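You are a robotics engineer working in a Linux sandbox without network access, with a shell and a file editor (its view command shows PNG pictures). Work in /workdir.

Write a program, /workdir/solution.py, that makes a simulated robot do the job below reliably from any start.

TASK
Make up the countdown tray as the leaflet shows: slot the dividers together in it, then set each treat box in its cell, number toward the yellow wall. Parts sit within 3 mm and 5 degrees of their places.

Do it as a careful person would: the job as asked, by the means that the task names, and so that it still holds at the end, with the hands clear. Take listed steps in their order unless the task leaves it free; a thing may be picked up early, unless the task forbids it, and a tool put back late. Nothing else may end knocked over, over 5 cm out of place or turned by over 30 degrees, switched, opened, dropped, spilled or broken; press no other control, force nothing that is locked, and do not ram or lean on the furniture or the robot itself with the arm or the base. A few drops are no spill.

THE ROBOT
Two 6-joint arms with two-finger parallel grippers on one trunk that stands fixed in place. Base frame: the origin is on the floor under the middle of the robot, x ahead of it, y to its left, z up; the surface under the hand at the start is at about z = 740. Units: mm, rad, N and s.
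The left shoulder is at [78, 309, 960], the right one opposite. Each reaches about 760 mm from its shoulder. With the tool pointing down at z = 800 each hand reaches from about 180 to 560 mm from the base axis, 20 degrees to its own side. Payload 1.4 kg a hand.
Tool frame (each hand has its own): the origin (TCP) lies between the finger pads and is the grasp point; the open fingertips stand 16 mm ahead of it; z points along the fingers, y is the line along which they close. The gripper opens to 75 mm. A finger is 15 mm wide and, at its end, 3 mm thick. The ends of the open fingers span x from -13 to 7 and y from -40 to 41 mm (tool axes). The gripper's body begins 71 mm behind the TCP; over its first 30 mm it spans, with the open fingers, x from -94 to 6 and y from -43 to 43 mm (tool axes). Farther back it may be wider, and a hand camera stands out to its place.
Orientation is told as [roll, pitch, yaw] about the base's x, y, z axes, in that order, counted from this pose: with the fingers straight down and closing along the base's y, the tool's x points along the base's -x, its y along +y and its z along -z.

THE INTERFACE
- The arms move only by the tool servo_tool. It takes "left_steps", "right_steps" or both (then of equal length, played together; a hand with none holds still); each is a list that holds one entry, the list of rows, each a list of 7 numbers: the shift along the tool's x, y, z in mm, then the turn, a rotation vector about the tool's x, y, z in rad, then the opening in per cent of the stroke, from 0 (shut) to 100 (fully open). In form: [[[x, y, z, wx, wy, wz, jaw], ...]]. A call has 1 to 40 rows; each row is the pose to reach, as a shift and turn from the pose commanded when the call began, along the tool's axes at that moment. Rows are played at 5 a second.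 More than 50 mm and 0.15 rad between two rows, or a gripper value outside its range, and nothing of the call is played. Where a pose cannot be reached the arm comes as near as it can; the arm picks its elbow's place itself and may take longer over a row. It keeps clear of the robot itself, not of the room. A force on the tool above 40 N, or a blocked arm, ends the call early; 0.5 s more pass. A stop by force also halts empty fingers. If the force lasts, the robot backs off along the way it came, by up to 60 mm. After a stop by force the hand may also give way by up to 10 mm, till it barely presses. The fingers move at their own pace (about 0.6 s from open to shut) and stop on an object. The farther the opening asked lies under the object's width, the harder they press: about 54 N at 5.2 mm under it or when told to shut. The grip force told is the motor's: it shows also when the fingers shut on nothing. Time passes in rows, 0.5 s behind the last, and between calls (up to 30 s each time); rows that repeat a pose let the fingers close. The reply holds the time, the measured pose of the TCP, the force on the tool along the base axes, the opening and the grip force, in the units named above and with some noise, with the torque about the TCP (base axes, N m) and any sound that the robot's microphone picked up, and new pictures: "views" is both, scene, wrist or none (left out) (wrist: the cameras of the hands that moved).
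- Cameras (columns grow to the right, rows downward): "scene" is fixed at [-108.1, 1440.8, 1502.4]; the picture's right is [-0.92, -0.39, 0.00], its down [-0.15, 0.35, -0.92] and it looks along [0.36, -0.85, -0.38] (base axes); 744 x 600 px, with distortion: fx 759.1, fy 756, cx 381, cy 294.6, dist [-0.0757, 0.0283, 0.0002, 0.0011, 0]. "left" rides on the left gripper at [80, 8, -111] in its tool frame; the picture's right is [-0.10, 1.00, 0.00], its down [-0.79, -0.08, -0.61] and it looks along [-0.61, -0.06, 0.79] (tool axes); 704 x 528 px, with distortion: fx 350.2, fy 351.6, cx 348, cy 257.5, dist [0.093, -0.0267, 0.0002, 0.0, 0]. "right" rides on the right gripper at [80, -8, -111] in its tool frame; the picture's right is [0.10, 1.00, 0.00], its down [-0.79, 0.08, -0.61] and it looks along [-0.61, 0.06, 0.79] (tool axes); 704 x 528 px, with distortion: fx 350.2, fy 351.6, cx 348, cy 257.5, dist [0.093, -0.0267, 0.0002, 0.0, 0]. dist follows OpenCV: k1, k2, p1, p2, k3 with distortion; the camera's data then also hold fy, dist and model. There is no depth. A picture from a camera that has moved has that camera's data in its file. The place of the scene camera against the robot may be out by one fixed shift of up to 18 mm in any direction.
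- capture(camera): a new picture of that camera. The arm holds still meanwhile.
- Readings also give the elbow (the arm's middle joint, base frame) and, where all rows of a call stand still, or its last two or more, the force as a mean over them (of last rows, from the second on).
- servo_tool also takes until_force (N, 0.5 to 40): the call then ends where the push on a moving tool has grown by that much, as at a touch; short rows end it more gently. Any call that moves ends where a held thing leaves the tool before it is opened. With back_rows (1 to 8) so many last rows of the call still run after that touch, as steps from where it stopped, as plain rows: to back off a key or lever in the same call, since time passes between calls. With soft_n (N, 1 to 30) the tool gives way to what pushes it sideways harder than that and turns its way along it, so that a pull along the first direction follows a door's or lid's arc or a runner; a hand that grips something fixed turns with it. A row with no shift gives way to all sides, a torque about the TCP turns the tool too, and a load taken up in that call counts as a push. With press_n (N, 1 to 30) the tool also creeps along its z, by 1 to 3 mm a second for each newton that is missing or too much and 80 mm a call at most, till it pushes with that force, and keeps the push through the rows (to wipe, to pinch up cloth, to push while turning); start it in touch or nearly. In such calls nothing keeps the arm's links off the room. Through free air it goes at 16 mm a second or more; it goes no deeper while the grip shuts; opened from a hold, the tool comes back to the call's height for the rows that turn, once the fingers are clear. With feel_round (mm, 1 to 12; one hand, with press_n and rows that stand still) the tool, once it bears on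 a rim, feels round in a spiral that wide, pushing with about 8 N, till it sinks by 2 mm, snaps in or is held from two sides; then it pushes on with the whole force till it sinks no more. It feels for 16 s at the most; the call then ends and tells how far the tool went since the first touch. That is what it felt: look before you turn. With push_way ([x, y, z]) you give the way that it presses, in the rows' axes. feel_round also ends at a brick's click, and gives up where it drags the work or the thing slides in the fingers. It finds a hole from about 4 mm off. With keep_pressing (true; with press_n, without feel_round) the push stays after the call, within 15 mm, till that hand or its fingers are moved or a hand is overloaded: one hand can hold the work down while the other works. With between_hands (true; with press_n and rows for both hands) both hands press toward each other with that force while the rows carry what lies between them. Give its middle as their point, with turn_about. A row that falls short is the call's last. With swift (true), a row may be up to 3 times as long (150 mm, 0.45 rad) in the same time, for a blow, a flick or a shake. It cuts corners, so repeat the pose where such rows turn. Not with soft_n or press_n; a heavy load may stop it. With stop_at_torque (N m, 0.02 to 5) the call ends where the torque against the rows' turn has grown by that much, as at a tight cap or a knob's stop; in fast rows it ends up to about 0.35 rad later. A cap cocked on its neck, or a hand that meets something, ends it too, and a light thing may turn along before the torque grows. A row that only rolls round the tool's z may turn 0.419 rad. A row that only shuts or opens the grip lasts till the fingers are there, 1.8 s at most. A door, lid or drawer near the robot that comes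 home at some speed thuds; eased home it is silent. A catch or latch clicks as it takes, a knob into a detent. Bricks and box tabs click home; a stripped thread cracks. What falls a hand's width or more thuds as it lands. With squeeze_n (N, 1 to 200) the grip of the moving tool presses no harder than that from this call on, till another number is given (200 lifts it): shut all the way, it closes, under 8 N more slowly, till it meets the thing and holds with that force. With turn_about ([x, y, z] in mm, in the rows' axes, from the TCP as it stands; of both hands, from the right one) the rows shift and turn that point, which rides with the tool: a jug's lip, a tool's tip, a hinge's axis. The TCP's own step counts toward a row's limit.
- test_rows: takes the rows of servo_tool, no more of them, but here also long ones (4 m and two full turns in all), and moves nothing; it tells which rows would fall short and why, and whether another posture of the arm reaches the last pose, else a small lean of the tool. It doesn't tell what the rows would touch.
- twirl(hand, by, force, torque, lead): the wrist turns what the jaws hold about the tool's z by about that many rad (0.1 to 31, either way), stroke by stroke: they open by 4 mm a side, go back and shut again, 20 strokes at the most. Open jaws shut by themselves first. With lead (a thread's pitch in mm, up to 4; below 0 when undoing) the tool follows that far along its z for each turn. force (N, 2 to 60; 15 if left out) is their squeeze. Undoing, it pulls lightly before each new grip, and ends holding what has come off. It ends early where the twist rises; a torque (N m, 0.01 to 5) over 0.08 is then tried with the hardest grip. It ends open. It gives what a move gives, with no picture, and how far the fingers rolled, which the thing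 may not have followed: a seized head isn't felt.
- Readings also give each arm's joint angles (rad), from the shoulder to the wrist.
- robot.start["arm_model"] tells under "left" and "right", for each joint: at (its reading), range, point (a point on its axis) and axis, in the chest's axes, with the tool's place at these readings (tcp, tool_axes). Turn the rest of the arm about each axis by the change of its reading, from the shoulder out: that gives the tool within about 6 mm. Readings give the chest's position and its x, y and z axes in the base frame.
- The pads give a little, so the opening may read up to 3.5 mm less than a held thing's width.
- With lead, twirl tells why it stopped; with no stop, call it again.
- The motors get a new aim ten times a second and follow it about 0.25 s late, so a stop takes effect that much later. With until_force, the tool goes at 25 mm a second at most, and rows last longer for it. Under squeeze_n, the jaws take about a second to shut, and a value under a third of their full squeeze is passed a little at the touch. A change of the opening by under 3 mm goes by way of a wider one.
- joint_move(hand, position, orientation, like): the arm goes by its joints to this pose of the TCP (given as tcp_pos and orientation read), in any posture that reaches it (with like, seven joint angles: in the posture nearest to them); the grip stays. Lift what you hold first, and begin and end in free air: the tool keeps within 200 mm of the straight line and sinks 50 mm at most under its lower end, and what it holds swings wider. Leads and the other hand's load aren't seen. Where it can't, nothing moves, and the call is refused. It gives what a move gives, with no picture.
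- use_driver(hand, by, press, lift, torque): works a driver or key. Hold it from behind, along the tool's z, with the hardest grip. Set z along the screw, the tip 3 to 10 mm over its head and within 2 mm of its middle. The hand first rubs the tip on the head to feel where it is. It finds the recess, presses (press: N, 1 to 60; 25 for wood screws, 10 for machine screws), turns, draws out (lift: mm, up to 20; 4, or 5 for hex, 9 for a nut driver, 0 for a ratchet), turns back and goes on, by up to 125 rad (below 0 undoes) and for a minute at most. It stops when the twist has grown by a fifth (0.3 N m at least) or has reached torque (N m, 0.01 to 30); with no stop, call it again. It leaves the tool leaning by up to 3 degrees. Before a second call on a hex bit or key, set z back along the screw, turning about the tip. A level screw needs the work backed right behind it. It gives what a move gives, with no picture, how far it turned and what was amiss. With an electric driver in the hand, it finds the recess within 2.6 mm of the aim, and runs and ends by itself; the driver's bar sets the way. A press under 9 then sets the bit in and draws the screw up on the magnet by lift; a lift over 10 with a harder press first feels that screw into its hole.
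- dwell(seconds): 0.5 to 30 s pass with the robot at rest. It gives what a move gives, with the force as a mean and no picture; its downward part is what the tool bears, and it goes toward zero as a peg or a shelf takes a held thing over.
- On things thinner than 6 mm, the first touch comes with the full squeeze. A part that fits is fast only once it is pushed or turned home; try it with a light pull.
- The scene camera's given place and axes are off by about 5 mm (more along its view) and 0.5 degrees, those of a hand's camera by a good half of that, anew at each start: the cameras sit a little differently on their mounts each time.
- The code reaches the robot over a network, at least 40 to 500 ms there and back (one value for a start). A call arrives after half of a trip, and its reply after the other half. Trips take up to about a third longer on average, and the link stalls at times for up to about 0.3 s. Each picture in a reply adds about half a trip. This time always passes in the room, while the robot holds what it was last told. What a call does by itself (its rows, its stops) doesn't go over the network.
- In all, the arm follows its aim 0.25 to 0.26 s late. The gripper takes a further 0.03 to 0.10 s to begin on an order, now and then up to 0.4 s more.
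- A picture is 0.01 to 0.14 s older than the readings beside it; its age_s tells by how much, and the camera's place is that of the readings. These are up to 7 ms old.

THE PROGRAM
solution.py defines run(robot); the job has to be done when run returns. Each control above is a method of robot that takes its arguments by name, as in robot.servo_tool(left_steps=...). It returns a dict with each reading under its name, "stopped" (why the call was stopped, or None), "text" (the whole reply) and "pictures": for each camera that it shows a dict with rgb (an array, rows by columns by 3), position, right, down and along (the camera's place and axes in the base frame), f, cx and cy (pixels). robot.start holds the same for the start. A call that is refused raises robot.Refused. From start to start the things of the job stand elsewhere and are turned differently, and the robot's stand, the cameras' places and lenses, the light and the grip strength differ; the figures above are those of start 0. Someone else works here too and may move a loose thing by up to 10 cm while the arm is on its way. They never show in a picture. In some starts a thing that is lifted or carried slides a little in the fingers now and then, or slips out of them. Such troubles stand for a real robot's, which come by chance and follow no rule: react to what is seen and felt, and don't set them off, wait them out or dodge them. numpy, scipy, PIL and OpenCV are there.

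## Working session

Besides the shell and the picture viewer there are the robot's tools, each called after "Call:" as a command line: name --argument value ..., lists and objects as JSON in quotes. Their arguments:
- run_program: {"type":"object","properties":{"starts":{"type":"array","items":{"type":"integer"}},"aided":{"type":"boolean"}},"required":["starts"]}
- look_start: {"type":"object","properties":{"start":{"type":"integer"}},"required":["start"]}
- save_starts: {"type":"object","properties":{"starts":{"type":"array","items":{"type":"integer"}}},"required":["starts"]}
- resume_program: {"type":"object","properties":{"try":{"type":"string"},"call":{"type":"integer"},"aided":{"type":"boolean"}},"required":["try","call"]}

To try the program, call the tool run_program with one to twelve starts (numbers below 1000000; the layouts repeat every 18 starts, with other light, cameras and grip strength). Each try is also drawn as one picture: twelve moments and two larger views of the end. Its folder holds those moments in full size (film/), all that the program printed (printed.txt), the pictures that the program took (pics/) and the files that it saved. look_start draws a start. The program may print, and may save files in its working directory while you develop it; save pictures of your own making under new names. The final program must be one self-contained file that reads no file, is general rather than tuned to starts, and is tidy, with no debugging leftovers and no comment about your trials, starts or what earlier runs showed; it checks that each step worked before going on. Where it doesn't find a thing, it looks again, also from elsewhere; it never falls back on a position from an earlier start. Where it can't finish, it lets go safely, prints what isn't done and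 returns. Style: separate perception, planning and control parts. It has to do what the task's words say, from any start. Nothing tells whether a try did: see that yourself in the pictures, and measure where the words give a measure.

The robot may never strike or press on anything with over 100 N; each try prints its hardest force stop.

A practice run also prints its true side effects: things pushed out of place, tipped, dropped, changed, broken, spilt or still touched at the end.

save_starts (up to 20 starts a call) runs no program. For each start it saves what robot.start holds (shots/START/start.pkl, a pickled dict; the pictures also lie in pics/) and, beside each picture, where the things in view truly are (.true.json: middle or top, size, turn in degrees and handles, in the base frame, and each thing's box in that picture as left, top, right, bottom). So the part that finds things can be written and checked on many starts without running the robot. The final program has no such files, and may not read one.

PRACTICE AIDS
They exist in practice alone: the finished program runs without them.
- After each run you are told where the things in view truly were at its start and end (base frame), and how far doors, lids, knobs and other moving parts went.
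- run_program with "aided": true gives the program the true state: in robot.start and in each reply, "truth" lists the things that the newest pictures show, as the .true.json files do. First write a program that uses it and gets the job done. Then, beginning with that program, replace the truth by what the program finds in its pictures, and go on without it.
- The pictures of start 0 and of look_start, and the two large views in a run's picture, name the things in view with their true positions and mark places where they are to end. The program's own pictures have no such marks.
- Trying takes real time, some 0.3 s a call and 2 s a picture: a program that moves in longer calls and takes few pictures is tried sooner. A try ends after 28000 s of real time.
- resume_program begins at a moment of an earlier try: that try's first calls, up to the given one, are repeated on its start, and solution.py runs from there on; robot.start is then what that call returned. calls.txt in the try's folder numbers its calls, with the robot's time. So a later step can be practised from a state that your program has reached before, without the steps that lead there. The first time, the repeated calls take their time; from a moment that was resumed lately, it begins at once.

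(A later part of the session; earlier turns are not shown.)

```bash
cd /workdir; python3 -c "
import cv2,numpy as np
for c in ['scene']:
  for k in range(3):
    ims=[cv2.imread(f'shots/{s}/pics/000_{c}.png') for s in range(6*k,6*k+6)]
    ims=[cv2.resize(i,(744,600)) for i in ims]
    cv2.imwrite(f'pics/m_{c}{k}.png',np.vstack([np.hstack(ims[:3]),np.hstack(ims[3:])]))
"
```

```text
(no output)
```

View /workdir/pics/m_scene0.png

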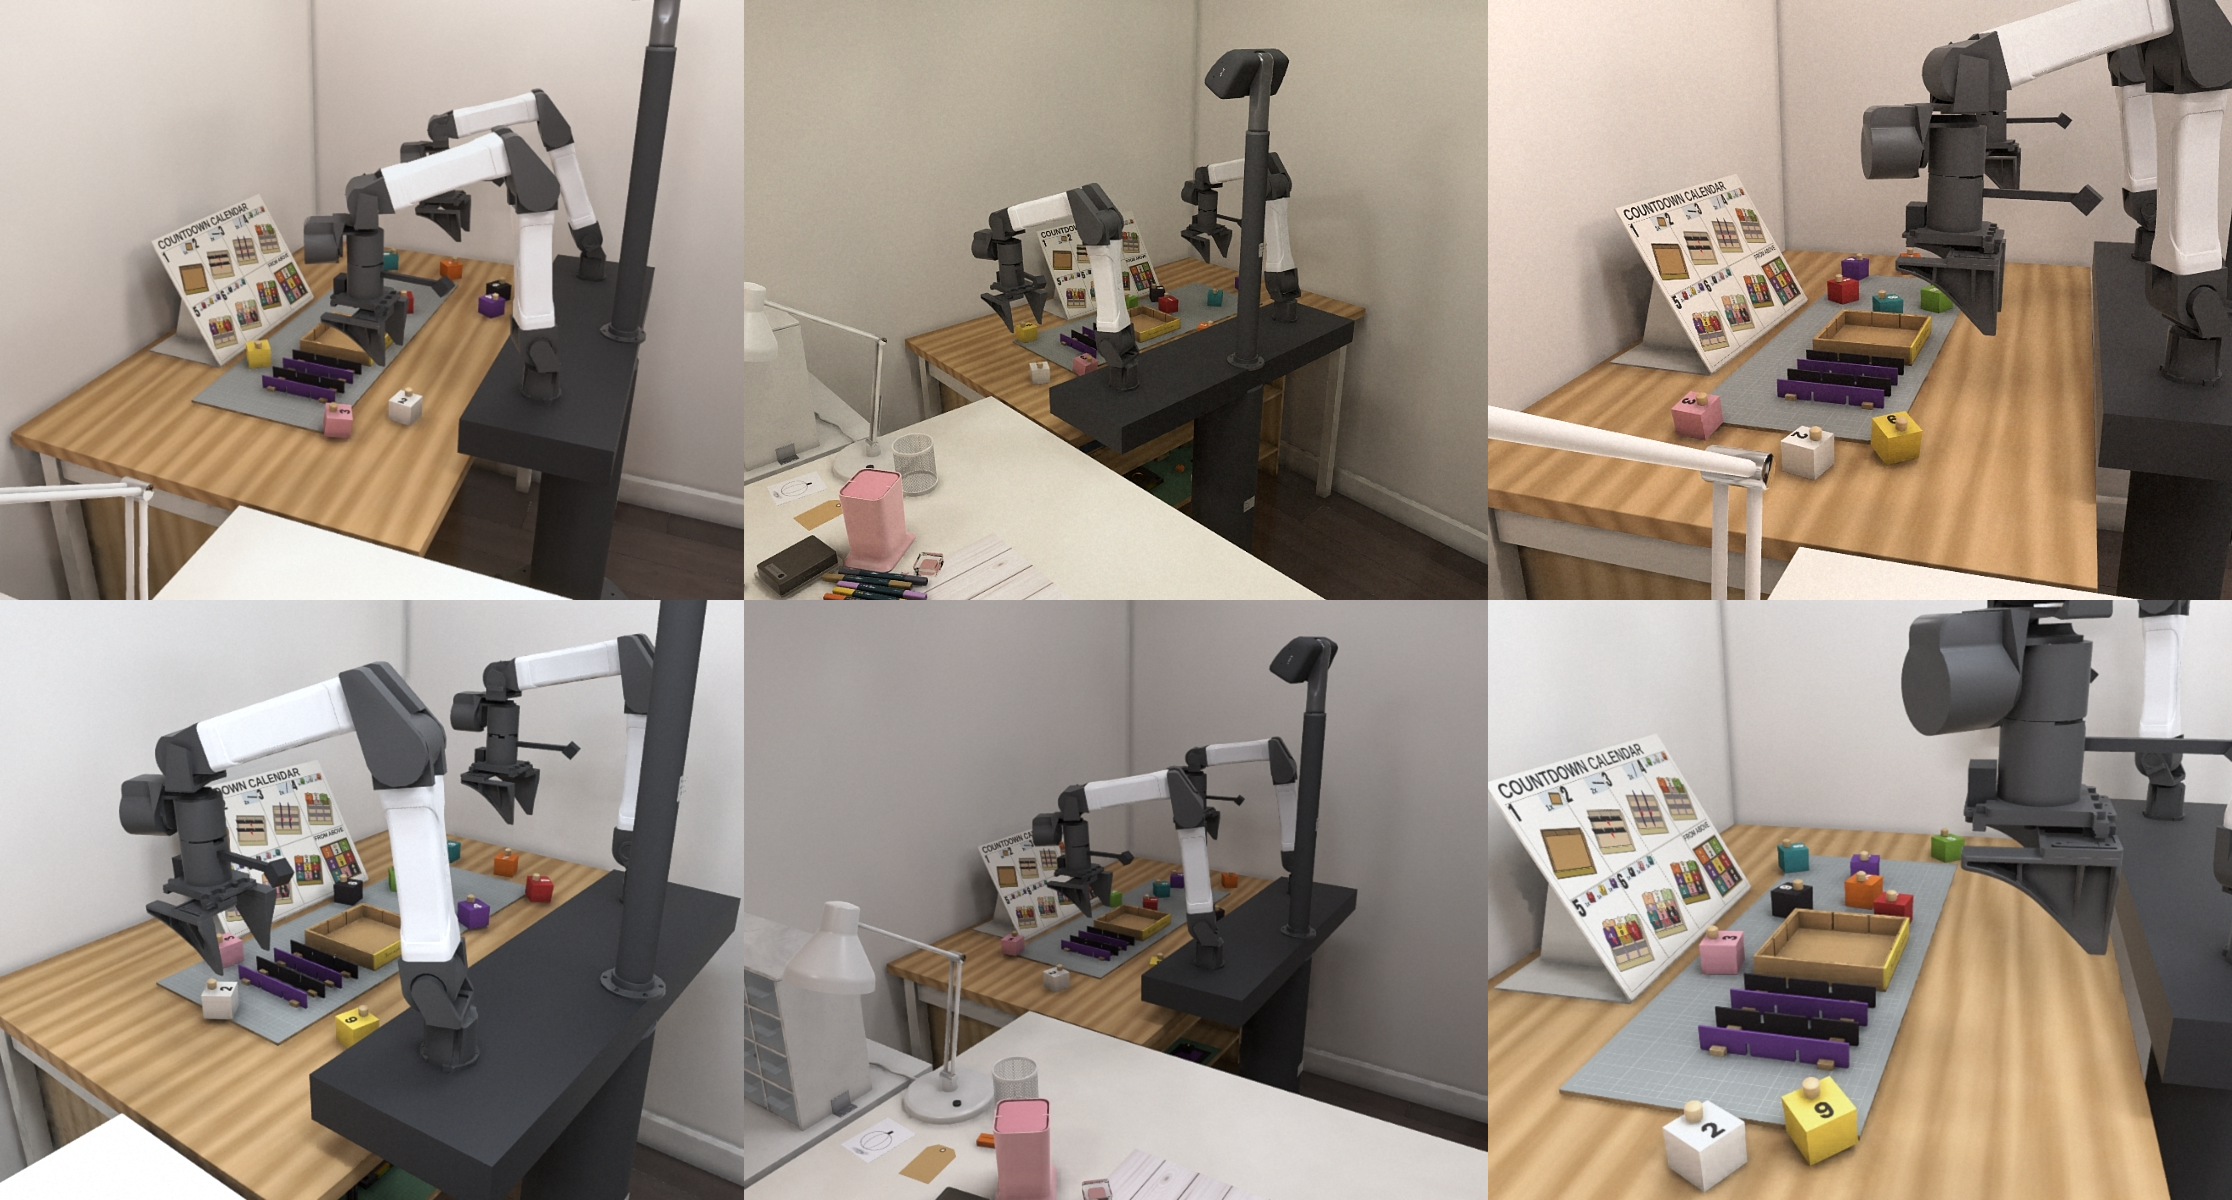

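View /workdir/pics/m_scene1.png

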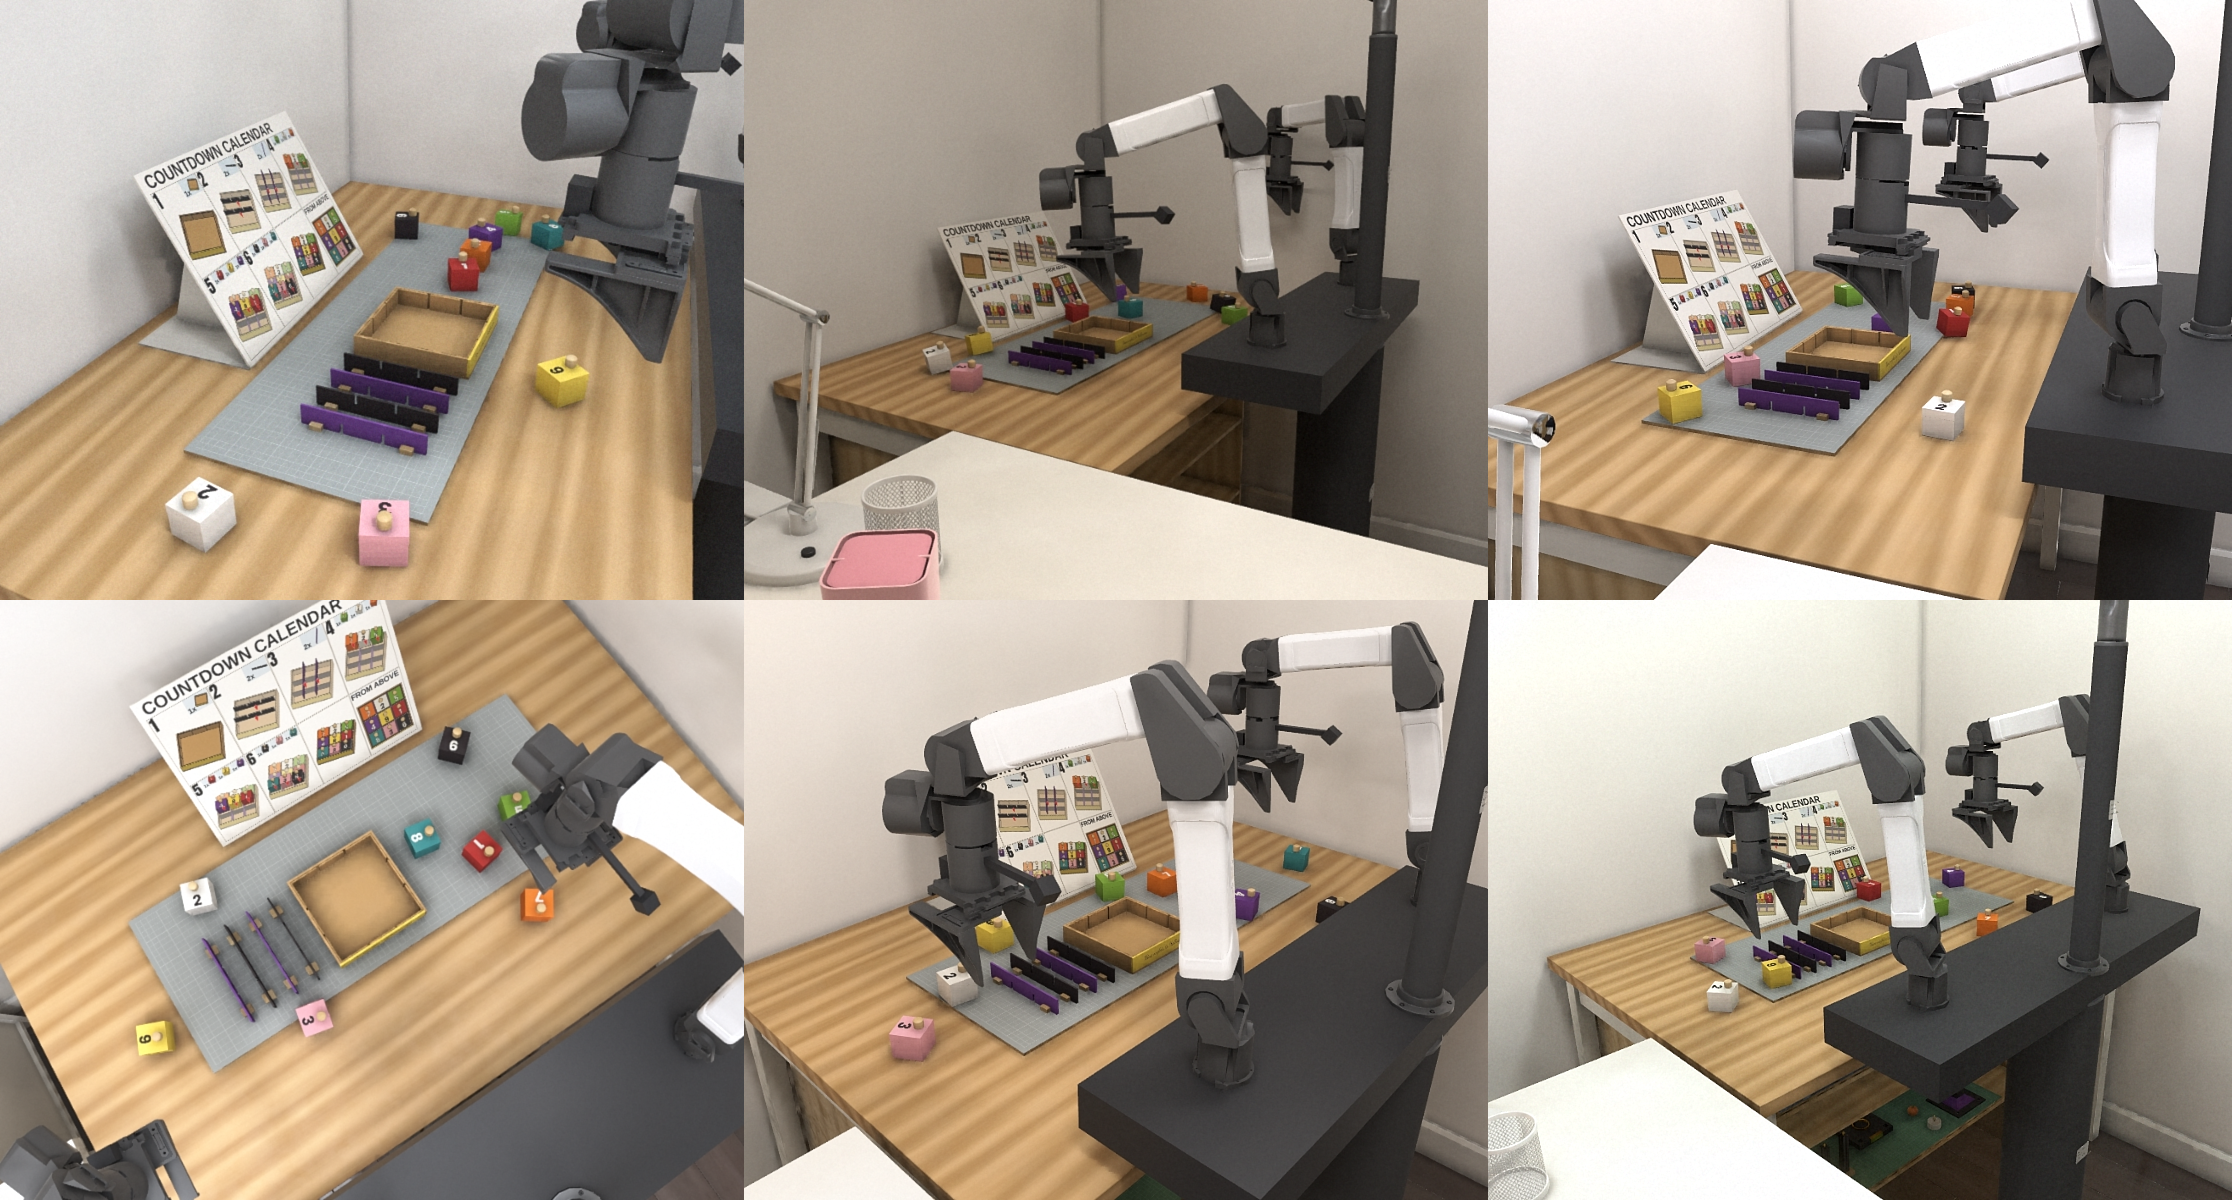

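View /workdir/pics/m_scene2.png

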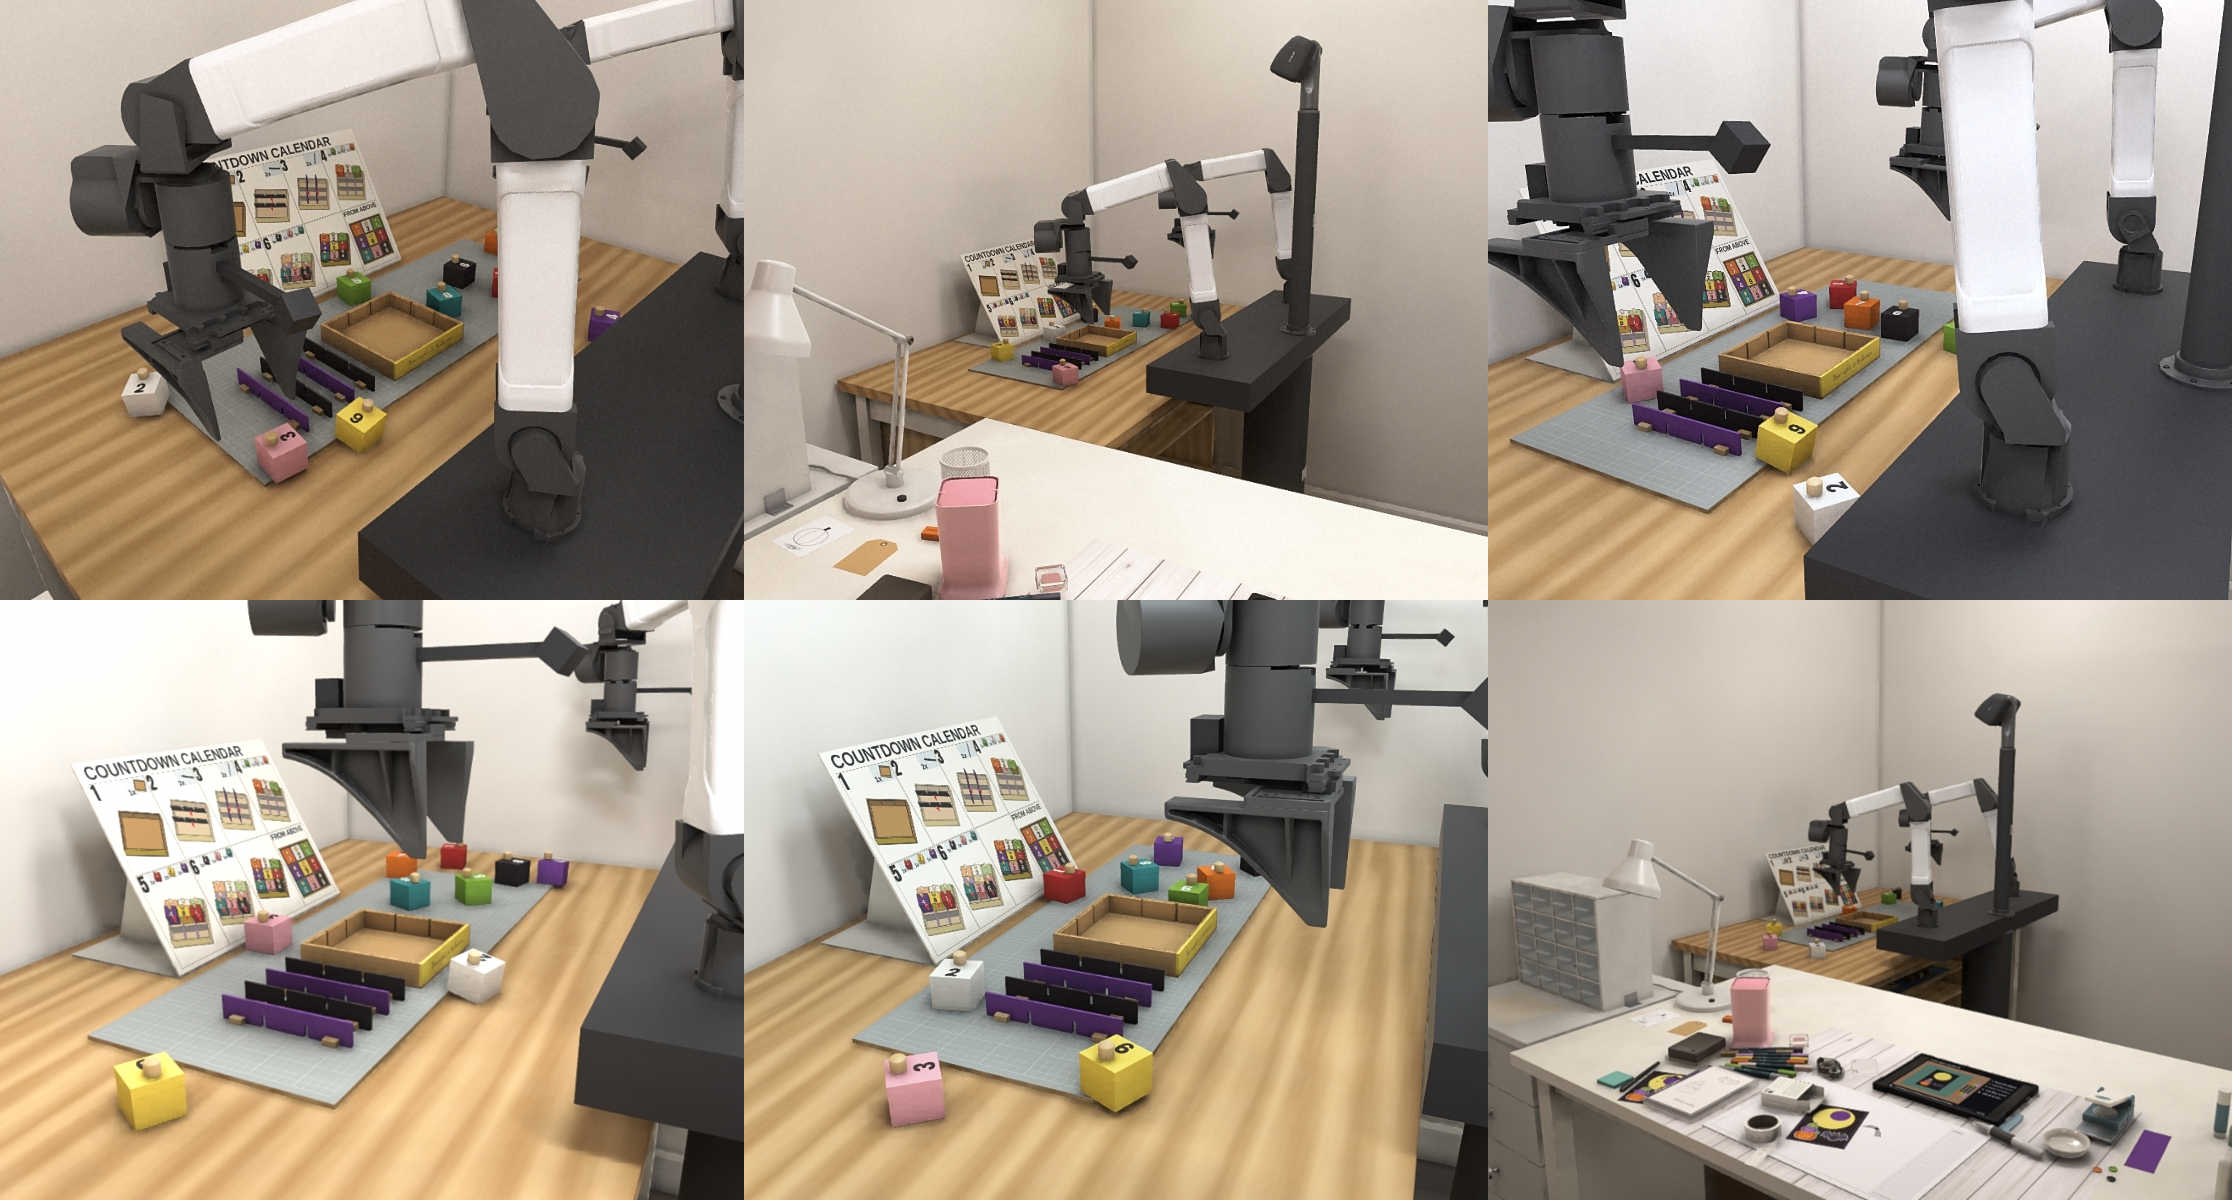

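```bash
cd /workdir; python3 -c "
import cv2,numpy as np
a=cv2.imread('shots/9/pics/000_scene.png')[0:260,110:440]
a=cv2.resize(a,None,fx=4,fy=4,interpolation=cv2.INTER_CUBIC)
cv2.imwrite('pics/leaf.png',a)
a=cv2.imread('shots/9/pics/000_scene.png')[200:440,170:450]
a=cv2.resize(a,None,fx=4,fy=4,interpolation=cv2.INTER_CUBIC)
cv2.imwrite('pics/tray.png',a)
"
```

```text
(no output)
```

View /workdir/pics/leaf.png

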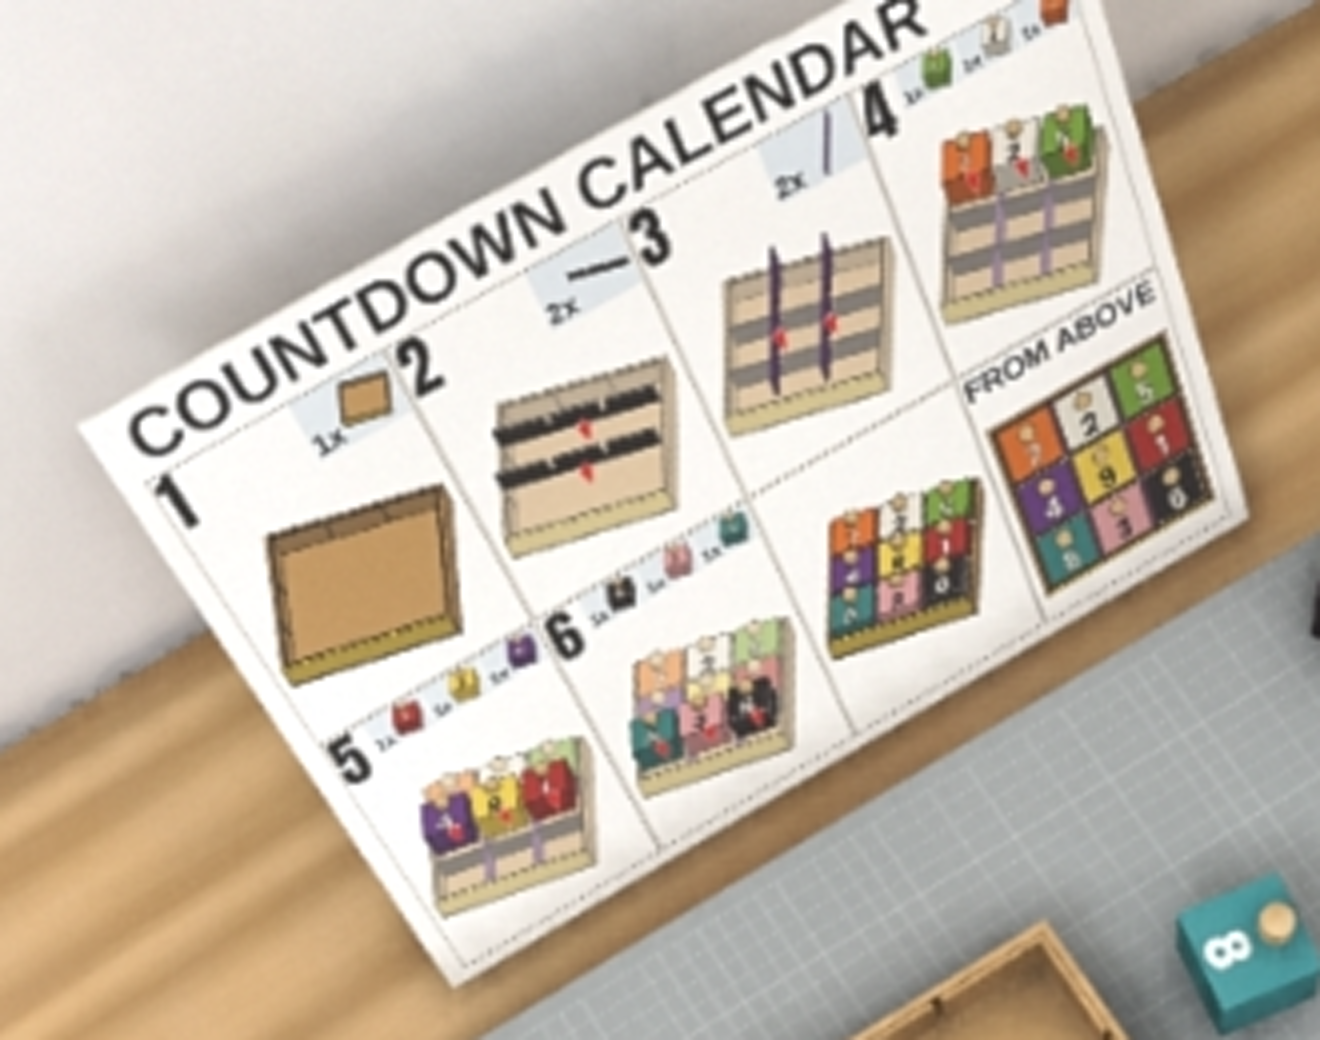

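View /workdir/pics/tray.png

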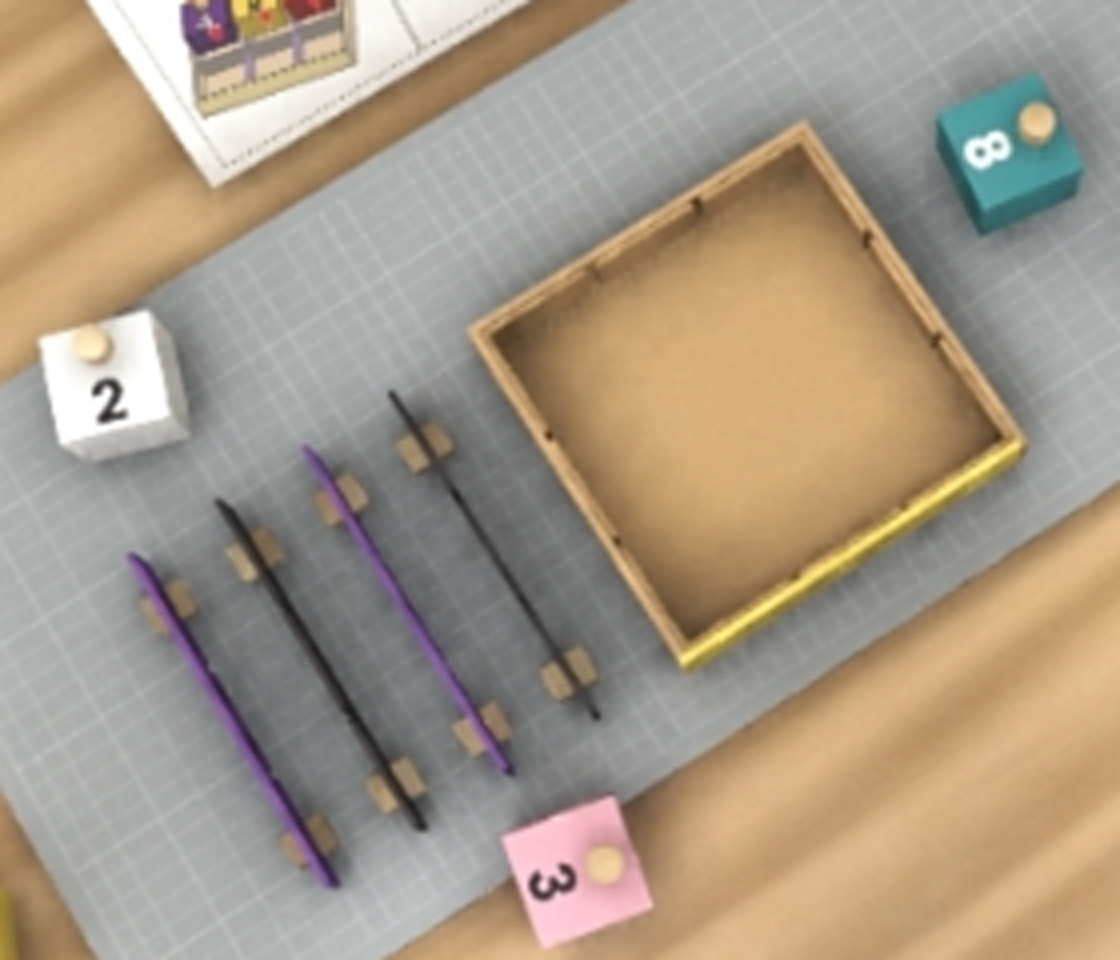

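Call:
look_start --start 9

```text
t: 0.0
left_tcp_pos: [282.7, 429.3, 964.4]
left_orientation: [0.012, 0.002, 0.0]
left_ft_force: [0.2, -0.5, 0.0]
left_wrist_torque: [0.02, 0.0, 0.0]
left_finger_gap: 75.0
left_finger_force: 0.0
left_joint angles: [-0.447, 0.091, 0.0, 1.794, 1.253, 1.581, -0.445]
left_elbow: [99.9, 319.2, 1223.0]
right_tcp_pos: [354.1, -244.6, 966.8]
right_orientation: [0.005, 0.0, 0.0]
right_ft_force: [-0.9, -0.1, 0.7]
right_wrist_torque: [-0.02, 0.02, 0.0]
right_finger_gap: 75.0
right_finger_force: 0.0
right_joint angles: [0.161, 0.269, 0.0, 1.571, 1.3, 1.566, 0.161]
right_elbow: [149.1, -285.8, 1213.9]
chest position: [-0.2, 0.1, 960.1]
chest axes: [[1.0, -0.0004, 0.0], [0.0004, 1.0, 0.0], [0.0, 0.0, 1.0]]
pictures: runs/002_start9/pics/000_scene.png, runs/002_start9/pics/000_right.png, runs/002_start9/pics/000_left.png
```

```bash
cd /workdir; python3 -c "
import cv2,numpy as np
ims=[cv2.imread(f'shots/{s}/pics/000_{c}.png') for s,c in [(6,'right'),(12,'right'),(13,'right'),(5,'left'),(1,'left'),(17,'right')]]
print([i.shape for i in ims])
ims=[cv2.resize(i,(704,528)) for i in ims]
cv2.imwrite(f'pics/m_w.png',np.vstack([np.hstack(ims[:3]),np.hstack(ims[3:])]))
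import pickle
for s in range(18):
    d=pickle.load(open(f'shots/{s}/start.pkl','rb'))
    print(s,[(p['rgb'].shape[:2],p['f'],p['fy'],p['cx'],p['cy'],list(map(float,p['dist'][:2]))) for c,p in d['pictures'].items() if c!='scene'])
"
```

```text
[(528, 704, 3), (528, 704, 3), (528, 704, 3), (528, 704, 3), (528, 704, 3), (528, 704, 3)]
0 [((528, 704), 350.2, 351.6, 348.0, 257.5, [0.093, -0.0267]), ((528, 704), 350.2, 351.6, 348.0, 257.5, [0.093, -0.0267])]
1 [((528, 704), 350.2, 351.6, 348.0, 257.5, [0.093, -0.0267]), ((528, 704), 350.2, 351.6, 348.0, 257.5, [0.093, -0.0267])]
2 [((528, 704), 350.2, 351.6, 348.0, 257.5, [0.093, -0.0267]), ((528, 704), 350.2, 351.6, 348.0, 257.5, [0.093, -0.0267])]
3 [((528, 704), 350.2, 351.6, 348.0, 257.5, [0.093, -0.0267]), ((528, 704), 350.2, 351.6, 348.0, 257.5, [0.093, -0.0267])]
4 [((528, 704), 350.2, 351.6, 348.0, 257.5, [0.093, -0.0267]), ((528, 704), 350.2, 351.6, 348.0, 257.5, [0.093, -0.0267])]
5 [((528, 704), 350.2, 351.6, 348.0, 257.5, [0.093, -0.0267]), ((528, 704), 350.2, 351.6, 348.0, 257.5, [0.093, -0.0267])]
6 [((528, 704), 350.2, 351.6, 348.0, 257.5, [0.093, -0.0267]), ((528, 704), 350.2, 351.6, 348.0, 257.5, [0.093, -0.0267])]
7 [((528, 704), 350.2, 351.6, 348.0, 257.5, [0.093, -0.0267]), ((528, 704), 350.2, 351.6, 348.0, 257.5, [0.093, -0.0267])]
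8 [((528, 704), 350.2, 351.6, 348.0, 257.5, [0.093, -0.0267]), ((528, 704), 350.2, 351.6, 348.0, 257.5, [0.093, -0.0267])]
9 [((528, 704), 350.2, 351.6, 348.0, 257.5, [0.093, -0.0267]), ((528, 704), 350.2, 351.6, 348.0, 257.5, [0.093, -0.0267])]
10 [((528, 704), 350.2, 351.6, 348.0, 257.5, [0.093, -0.0267]), ((528, 704), 350.2, 351.6, 348.0, 257.5, [0.093, -0.0267])]
11 [((528, 704), 350.2, 351.6, 348.0, 257.5, [0.093, -0.0267]), ((528, 704), 350.2, 351.6, 348.0, 257.5, [0.093, -0.0267])]
12 [((528, 704), 350.2, 351.6, 348.0, 257.5, [0.093, -0.0267]), ((528, 704), 350.2, 351.6, 348.0, 257.5, [0.093, -0.0267])]
13 [((528, 704), 350.2, 351.6, 348.0, 257.5, [0.093, -0.0267]), ((528, 704), 350.2, 351.6, 348.0, 257.5, [0.093, -0.0267])]
14 [((528, 704), 350.2, 351.6, 348.0, 257.5, [0.093, -0.0267]), ((528, 704), 350.2, 351.6, 348.0, 257.5, [0.093, -0.0267])]
15 [((528, 704), 350.2, 351.6, 348.0, 257.5, [0.093, -0.0267]), ((528, 704), 350.2, 351.6, 348.0, 257.5, [0.093, -0.0267])]
16 [((528, 704), 350.2, 351.6, 348.0, 257.5, [0.093, -0.0267]), ((528, 704), 350.2, 351.6, 348.0, 257.5, [0.093, -0.0267])]
17 [((528, 704), 350.2, 351.6, 348.0, 257.5, [0.093, -0.0267]), ((528, 704), 350.2, 351.6, 348.0, 257.5, [0.093, -0.0267])]
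```

View /workdir/pics/m_w.png

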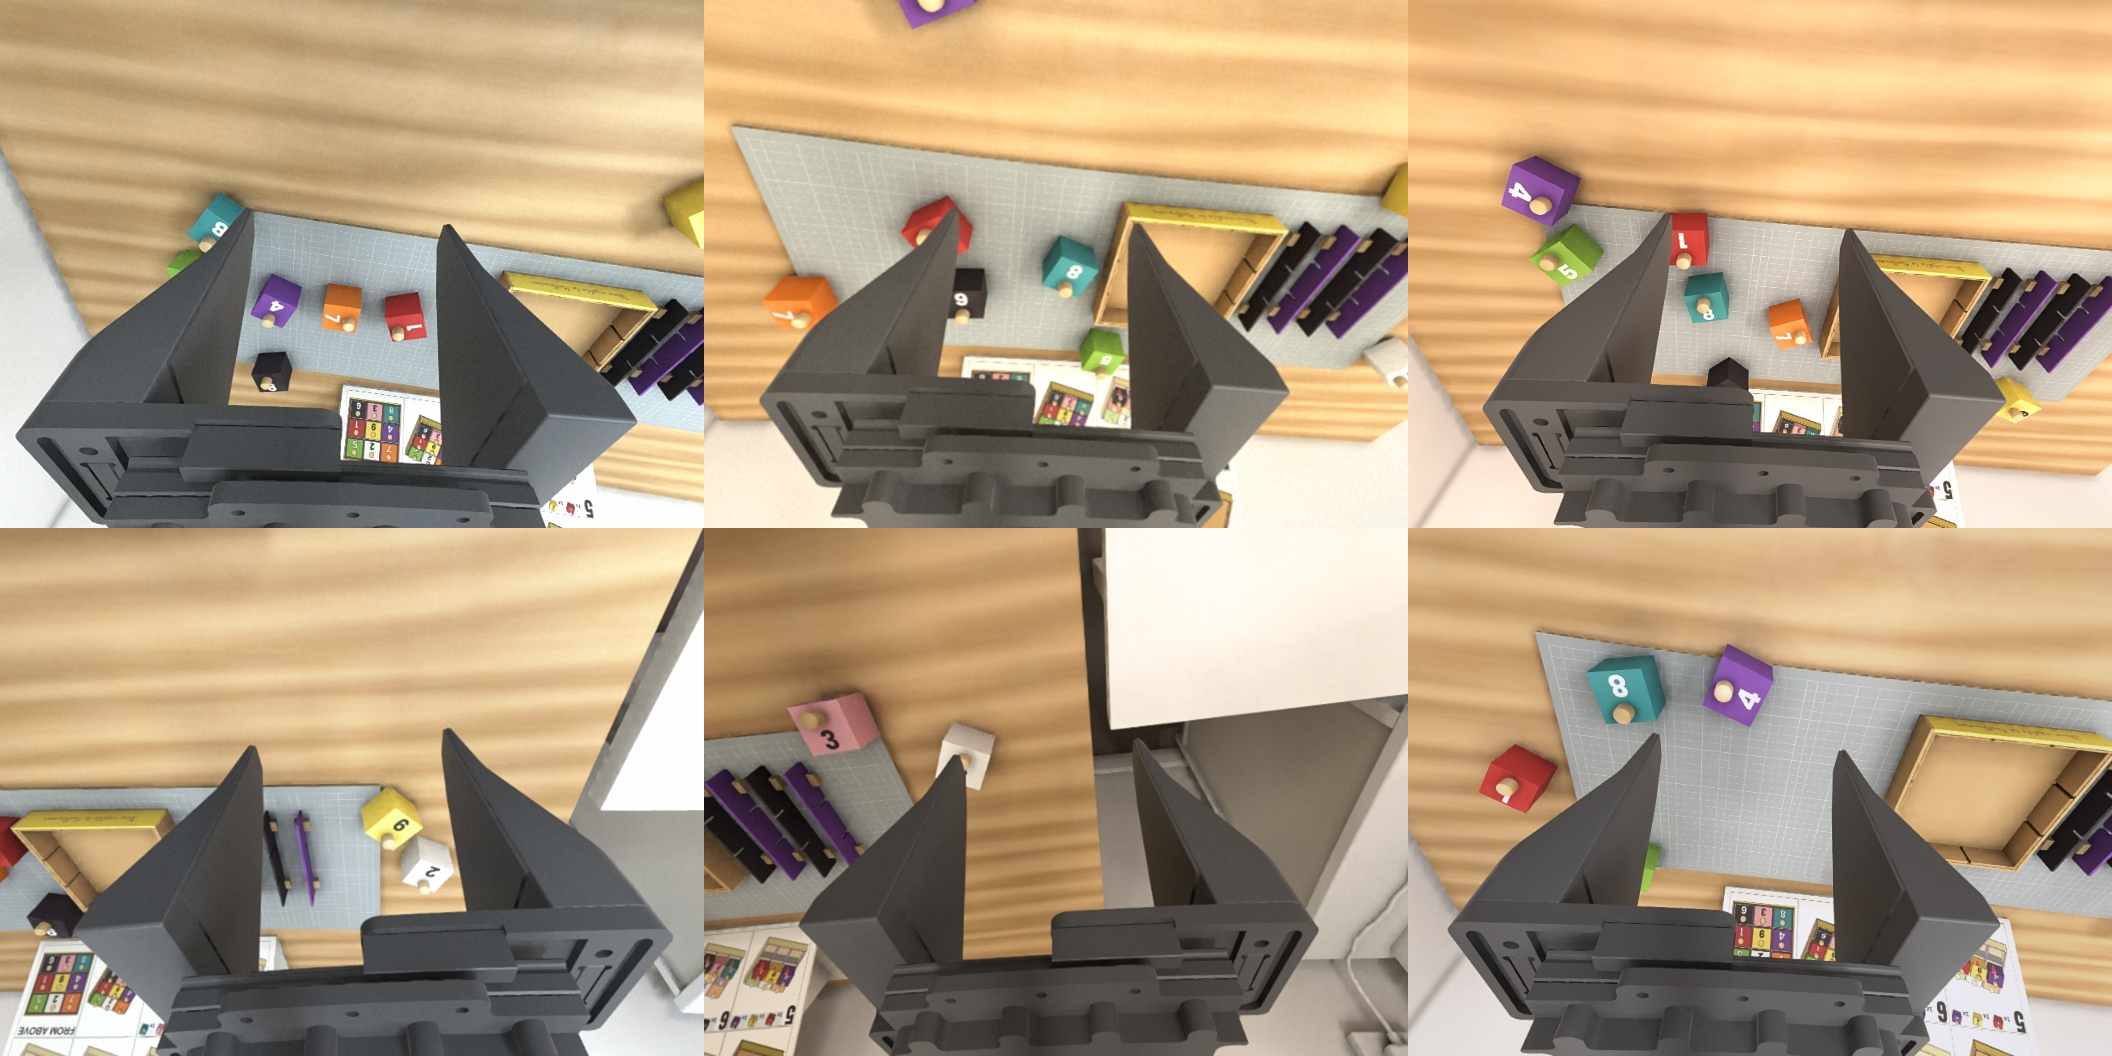

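```bash
cd /workdir; mkdir -p dev; cat > dev/kin.py <<'E'
import numpy as np
from scipy.spatial.transform import Rotation as Rot
DOWN=np.diag([-1.,1,-1])
def rpy2R(o): return Rot.from_euler('xyz',o).as_matrix()@DOWN
def T(R,p):
    M=np.eye(4);M[:3,:3]=R;M[:3,3]=p;return M
def tool(r,h): return T(rpy2R(r[h+'_orientation']),r[h+'_tcp_pos'])
def cam(p): return T(np.array([p['right'],p['down'],p['along']]).T,p['position'])
E
python3 -c "
import sys;sys.path.insert(0,'dev')
from kin import *
import pickle
np.set_printoptions(precision=3,suppress=True,linewidth=200)
for s in range(18):
    d=pickle.load(open(f'shots/{s}/start.pkl','rb'))
    for h in ['left','right']:
        M=np.linalg.inv(tool(d,h))@cam(d['pictures'][h])
        print(s,h,M[:3,3].round(1),M[:3,0],M[:3,2])
for s in [0,1,5]:
  d=pickle.load(open(f'shots/{s}/start.pkl','rb'))
  for h in ['left','right']:
    m=d['arm_model'][h]
    # zero configuration
    P=np.array(m['point']);A=np.array(m['axis']);q=np.array(m['at'])
    tcp=T(np.array(m['tool_axes']).T,m['tcp'])
    P=P.copy();A=A.copy()
    for j in range(6,-1,-1):
        if j==2: continue
        R=Rot.from_rotvec(-A[j]/np.linalg.norm(A[j])*q[j]).as_matrix()
        G=T(R,P[j]-R@P[j])
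        tcp=G@tcp
        for k in range(j+1,7):
            P[k]=R@P[k]+G[:3,3];A[k]=R@A[k]
    print(s,h);print(np.hstack([P.round(1),A]));print(tcp)
"
```

```text
0 left [  79.6    8.8 -112.4] [-0.099  0.995 -0.   ] [-0.609 -0.061  0.791]
0 right [  80.5   -7.8 -111.4] [0.097 0.995 0.001] [-0.609  0.059  0.791]
1 left [  81.4    8.6 -112.7] [-0.097  0.995  0.001] [-0.61 -0.06  0.79]
1 right [  79.9   -8.4 -111.6] [0.097 0.995 0.001] [-0.609  0.059  0.791]
2 left [  78.4    7.4 -112.8] [-0.097  0.995  0.   ] [-0.609 -0.06   0.791]
2 right [  80.2   -7.4 -111.4] [0.098 0.995 0.   ] [-0.609  0.06   0.791]
3 left [  80.4    9.  -112.5] [-0.096  0.995 -0.   ] [-0.609 -0.059  0.791]
3 right [  80.4   -8.2 -111.6] [ 0.1    0.995 -0.   ] [-0.609  0.061  0.791]
4 left [  80.5    9.  -112.8] [-0.097  0.995 -0.   ] [-0.609 -0.059  0.791]
4 right [  80.5   -8.4 -111.7] [ 0.098  0.995 -0.001] [-0.609  0.061  0.791]
5 left [  81.4    7.4 -112.9] [-0.097  0.995  0.001] [-0.61 -0.06  0.79]
5 right [  79.5   -8.4 -112. ] [0.099 0.995 0.   ] [-0.609  0.06   0.791]
6 left [  80.9    7.8 -112.3] [-0.097  0.995 -0.001] [-0.609 -0.059  0.791]
6 right [  79.6   -8.  -111.5] [0.097 0.995 0.   ] [-0.609  0.059  0.791]
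7 left [  80.8    7.1 -112.5] [-0.099  0.995  0.   ] [-0.609 -0.061  0.791]
7 right [  79.4   -7.7 -111.8] [0.097 0.995 0.   ] [-0.61   0.059  0.79 ]
8 left [  79.     8.1 -112.7] [-0.096  0.995  0.   ] [-0.609 -0.059  0.791]
8 right [  80.5   -7.9 -111.7] [ 0.097  0.995 -0.001] [-0.609  0.06   0.791]
9 left [  80.     6.8 -112.4] [-0.097  0.995  0.003] [-0.609 -0.061  0.791]
9 right [  79.8   -7.4 -111.9] [0.096 0.995 0.001] [-0.608  0.058  0.792]
10 left [  80.3    7.1 -112.4] [-0.096  0.995 -0.   ] [-0.609 -0.059  0.791]
10 right [  79.5   -7.7 -111.5] [ 0.098  0.995 -0.001] [-0.61   0.061  0.79 ]
11 left [  81.5    8.4 -112.9] [-0.095  0.995  0.001] [-0.61  -0.059  0.79 ]
11 right [  79.7   -8.8 -111.8] [0.1   0.995 0.001] [-0.609  0.06   0.791]
12 left [  79.7    9.1 -112.8] [-0.099  0.995  0.001] [-0.608 -0.061  0.791]
12 right [  80.8   -8.1 -111.8] [0.097 0.995 0.001] [-0.608  0.059  0.792]
13 left [  80.9    6.9 -112.3] [-0.098  0.995 -0.001] [-0.61 -0.06  0.79]
13 right [  79.6   -7.7 -111.8] [0.097 0.995 0.001] [-0.61   0.059  0.79 ]
14 left [  79.4    7.5 -112.2] [-0.098  0.995  0.001] [-0.61  -0.061  0.79 ]
14 right [  80.    -7.5 -111.5] [0.098 0.995 0.002] [-0.61   0.058  0.79 ]
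15 left [  80.2    9.4 -112.9] [-0.1    0.995  0.001] [-0.608 -0.062  0.791]
15 right [  80.9   -8.2 -111.6] [0.096 0.995 0.002] [-0.609  0.057  0.791]
16 left [  79.5    9.2 -112.6] [-0.099  0.995 -0.001] [-0.61 -0.06  0.79]
16 right [  80.7   -7.9 -111.9] [ 0.097  0.995 -0.001] [-0.61  0.06  0.79]
17 left [  79.1    6.9 -112.6] [-0.097  0.995 -0.001] [-0.609 -0.059  0.791]
17 right [  79.9   -7.1 -111.8] [ 0.097  0.995 -0.   ] [-0.61  0.06  0.79]
0 left
[[ 60.  300.  -40.9   0.    0.   -1. ]
 [ 80.  299.9  -0.   -0.    1.    0. ]
 [ 80.  299.9  -0.    0.    0.    0. ]
 [ 80.  300.  264.   -0.    1.    0. ]
 [ 20.  299.9 509.   -0.    1.   -0. ]
 [-19.5 300.  583.   -1.   -0.    0. ]
 [ 19.9 264.7 583.   -0.    1.    0. ]]
[[  1.     -0.      0.     63.942]
 [  0.     -0.     -1.    133.662]
 [  0.      1.     -0.    583.029]
 [  0.      0.      0.      1.   ]]
0 right
[[  60.  -300.   -40.9    0.     0.     1. ]
 [  80.  -300.     0.     0.     1.     0. ]
 [  80.  -300.     0.     0.     0.     0. ]
 [  80.  -300.   264.     0.     1.     0. ]
 [  20.  -300.   509.     0.     1.     0. ]
 [ -19.4 -300.   583.1    1.    -0.    -0. ]
 [  20.1 -264.8  583.     0.     1.    -0. ]]
[[   1.      -0.       0.      64.066]
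 [  -0.      -0.       1.    -133.748]
 [  -0.      -1.      -0.     582.988]
 [   0.       0.       0.       1.   ]]
1 left
[[ 60.  300.  -40.9   0.    0.   -1. ]
 [ 80.  300.   -0.    0.    1.    0. ]
 [ 80.  300.   -0.    0.    0.    0. ]
 [ 80.  300.  264.    0.    1.   -0. ]
 [ 20.1 300.  508.9   0.    1.    0. ]
 [-19.4 300.  583.   -1.    0.    0. ]
 [ 20.1 264.7 583.1   0.    1.   -0. ]]
[[  1.      0.     -0.     64.04 ]
 [ -0.      0.     -1.    133.774]
 [ -0.      1.      0.    583.047]
 [  0.      0.      0.      1.   ]]
1 right
[[  60.  -300.   -40.9    0.     0.     1. ]
 [  80.  -300.     0.    -0.     1.     0. ]
 [  80.  -300.     0.     0.     0.     0. ]
 [  80.1 -300.   264.    -0.     1.     0. ]
 [  20.  -300.   508.9   -0.     1.     0. ]
 [ -19.5 -300.   582.9    1.     0.     0. ]
 [  20.  -264.7  582.9   -0.     1.    -0. ]]
[[   1.       0.      -0.      63.965]
 [   0.      -0.       1.    -133.71 ]
 [   0.      -1.      -0.     582.931]
 [   0.       0.       0.       1.   ]]
5 left
[[ 60.  300.  -40.9   0.    0.   -1. ]
 [ 80.  300.    0.   -0.    1.    0. ]
 [ 80.  300.    0.    0.    0.    0. ]
 [ 80.  300.  264.   -0.    1.   -0. ]
 [ 20.1 300.  509.   -0.    1.   -0. ]
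 [-19.4 300.  583.   -1.   -0.    0. ]
 [ 20.1 264.7 583.    0.    1.    0. ]]
[[  1.      0.     -0.     64.134]
 [ -0.     -0.     -1.    133.665]
 [ -0.      1.     -0.    582.972]
 [  0.      0.      0.      1.   ]]
5 right
[[  60.  -300.   -40.9    0.     0.     1. ]
 [  79.9 -300.     0.    -0.     1.     0. ]
 [  79.9 -300.     0.     0.     0.     0. ]
 [  80.  -300.   264.    -0.     1.    -0. ]
 [  19.9 -300.   508.9   -0.     1.     0. ]
 [ -19.6 -300.   583.     1.     0.    -0. ]
 [  19.9 -264.7  583.     0.     1.     0. ]]
[[   1.      -0.       0.      63.872]
 [   0.       0.       1.    -133.669]
 [  -0.      -1.       0.     583.012]
 [   0.       0.       0.       1.   ]]
```

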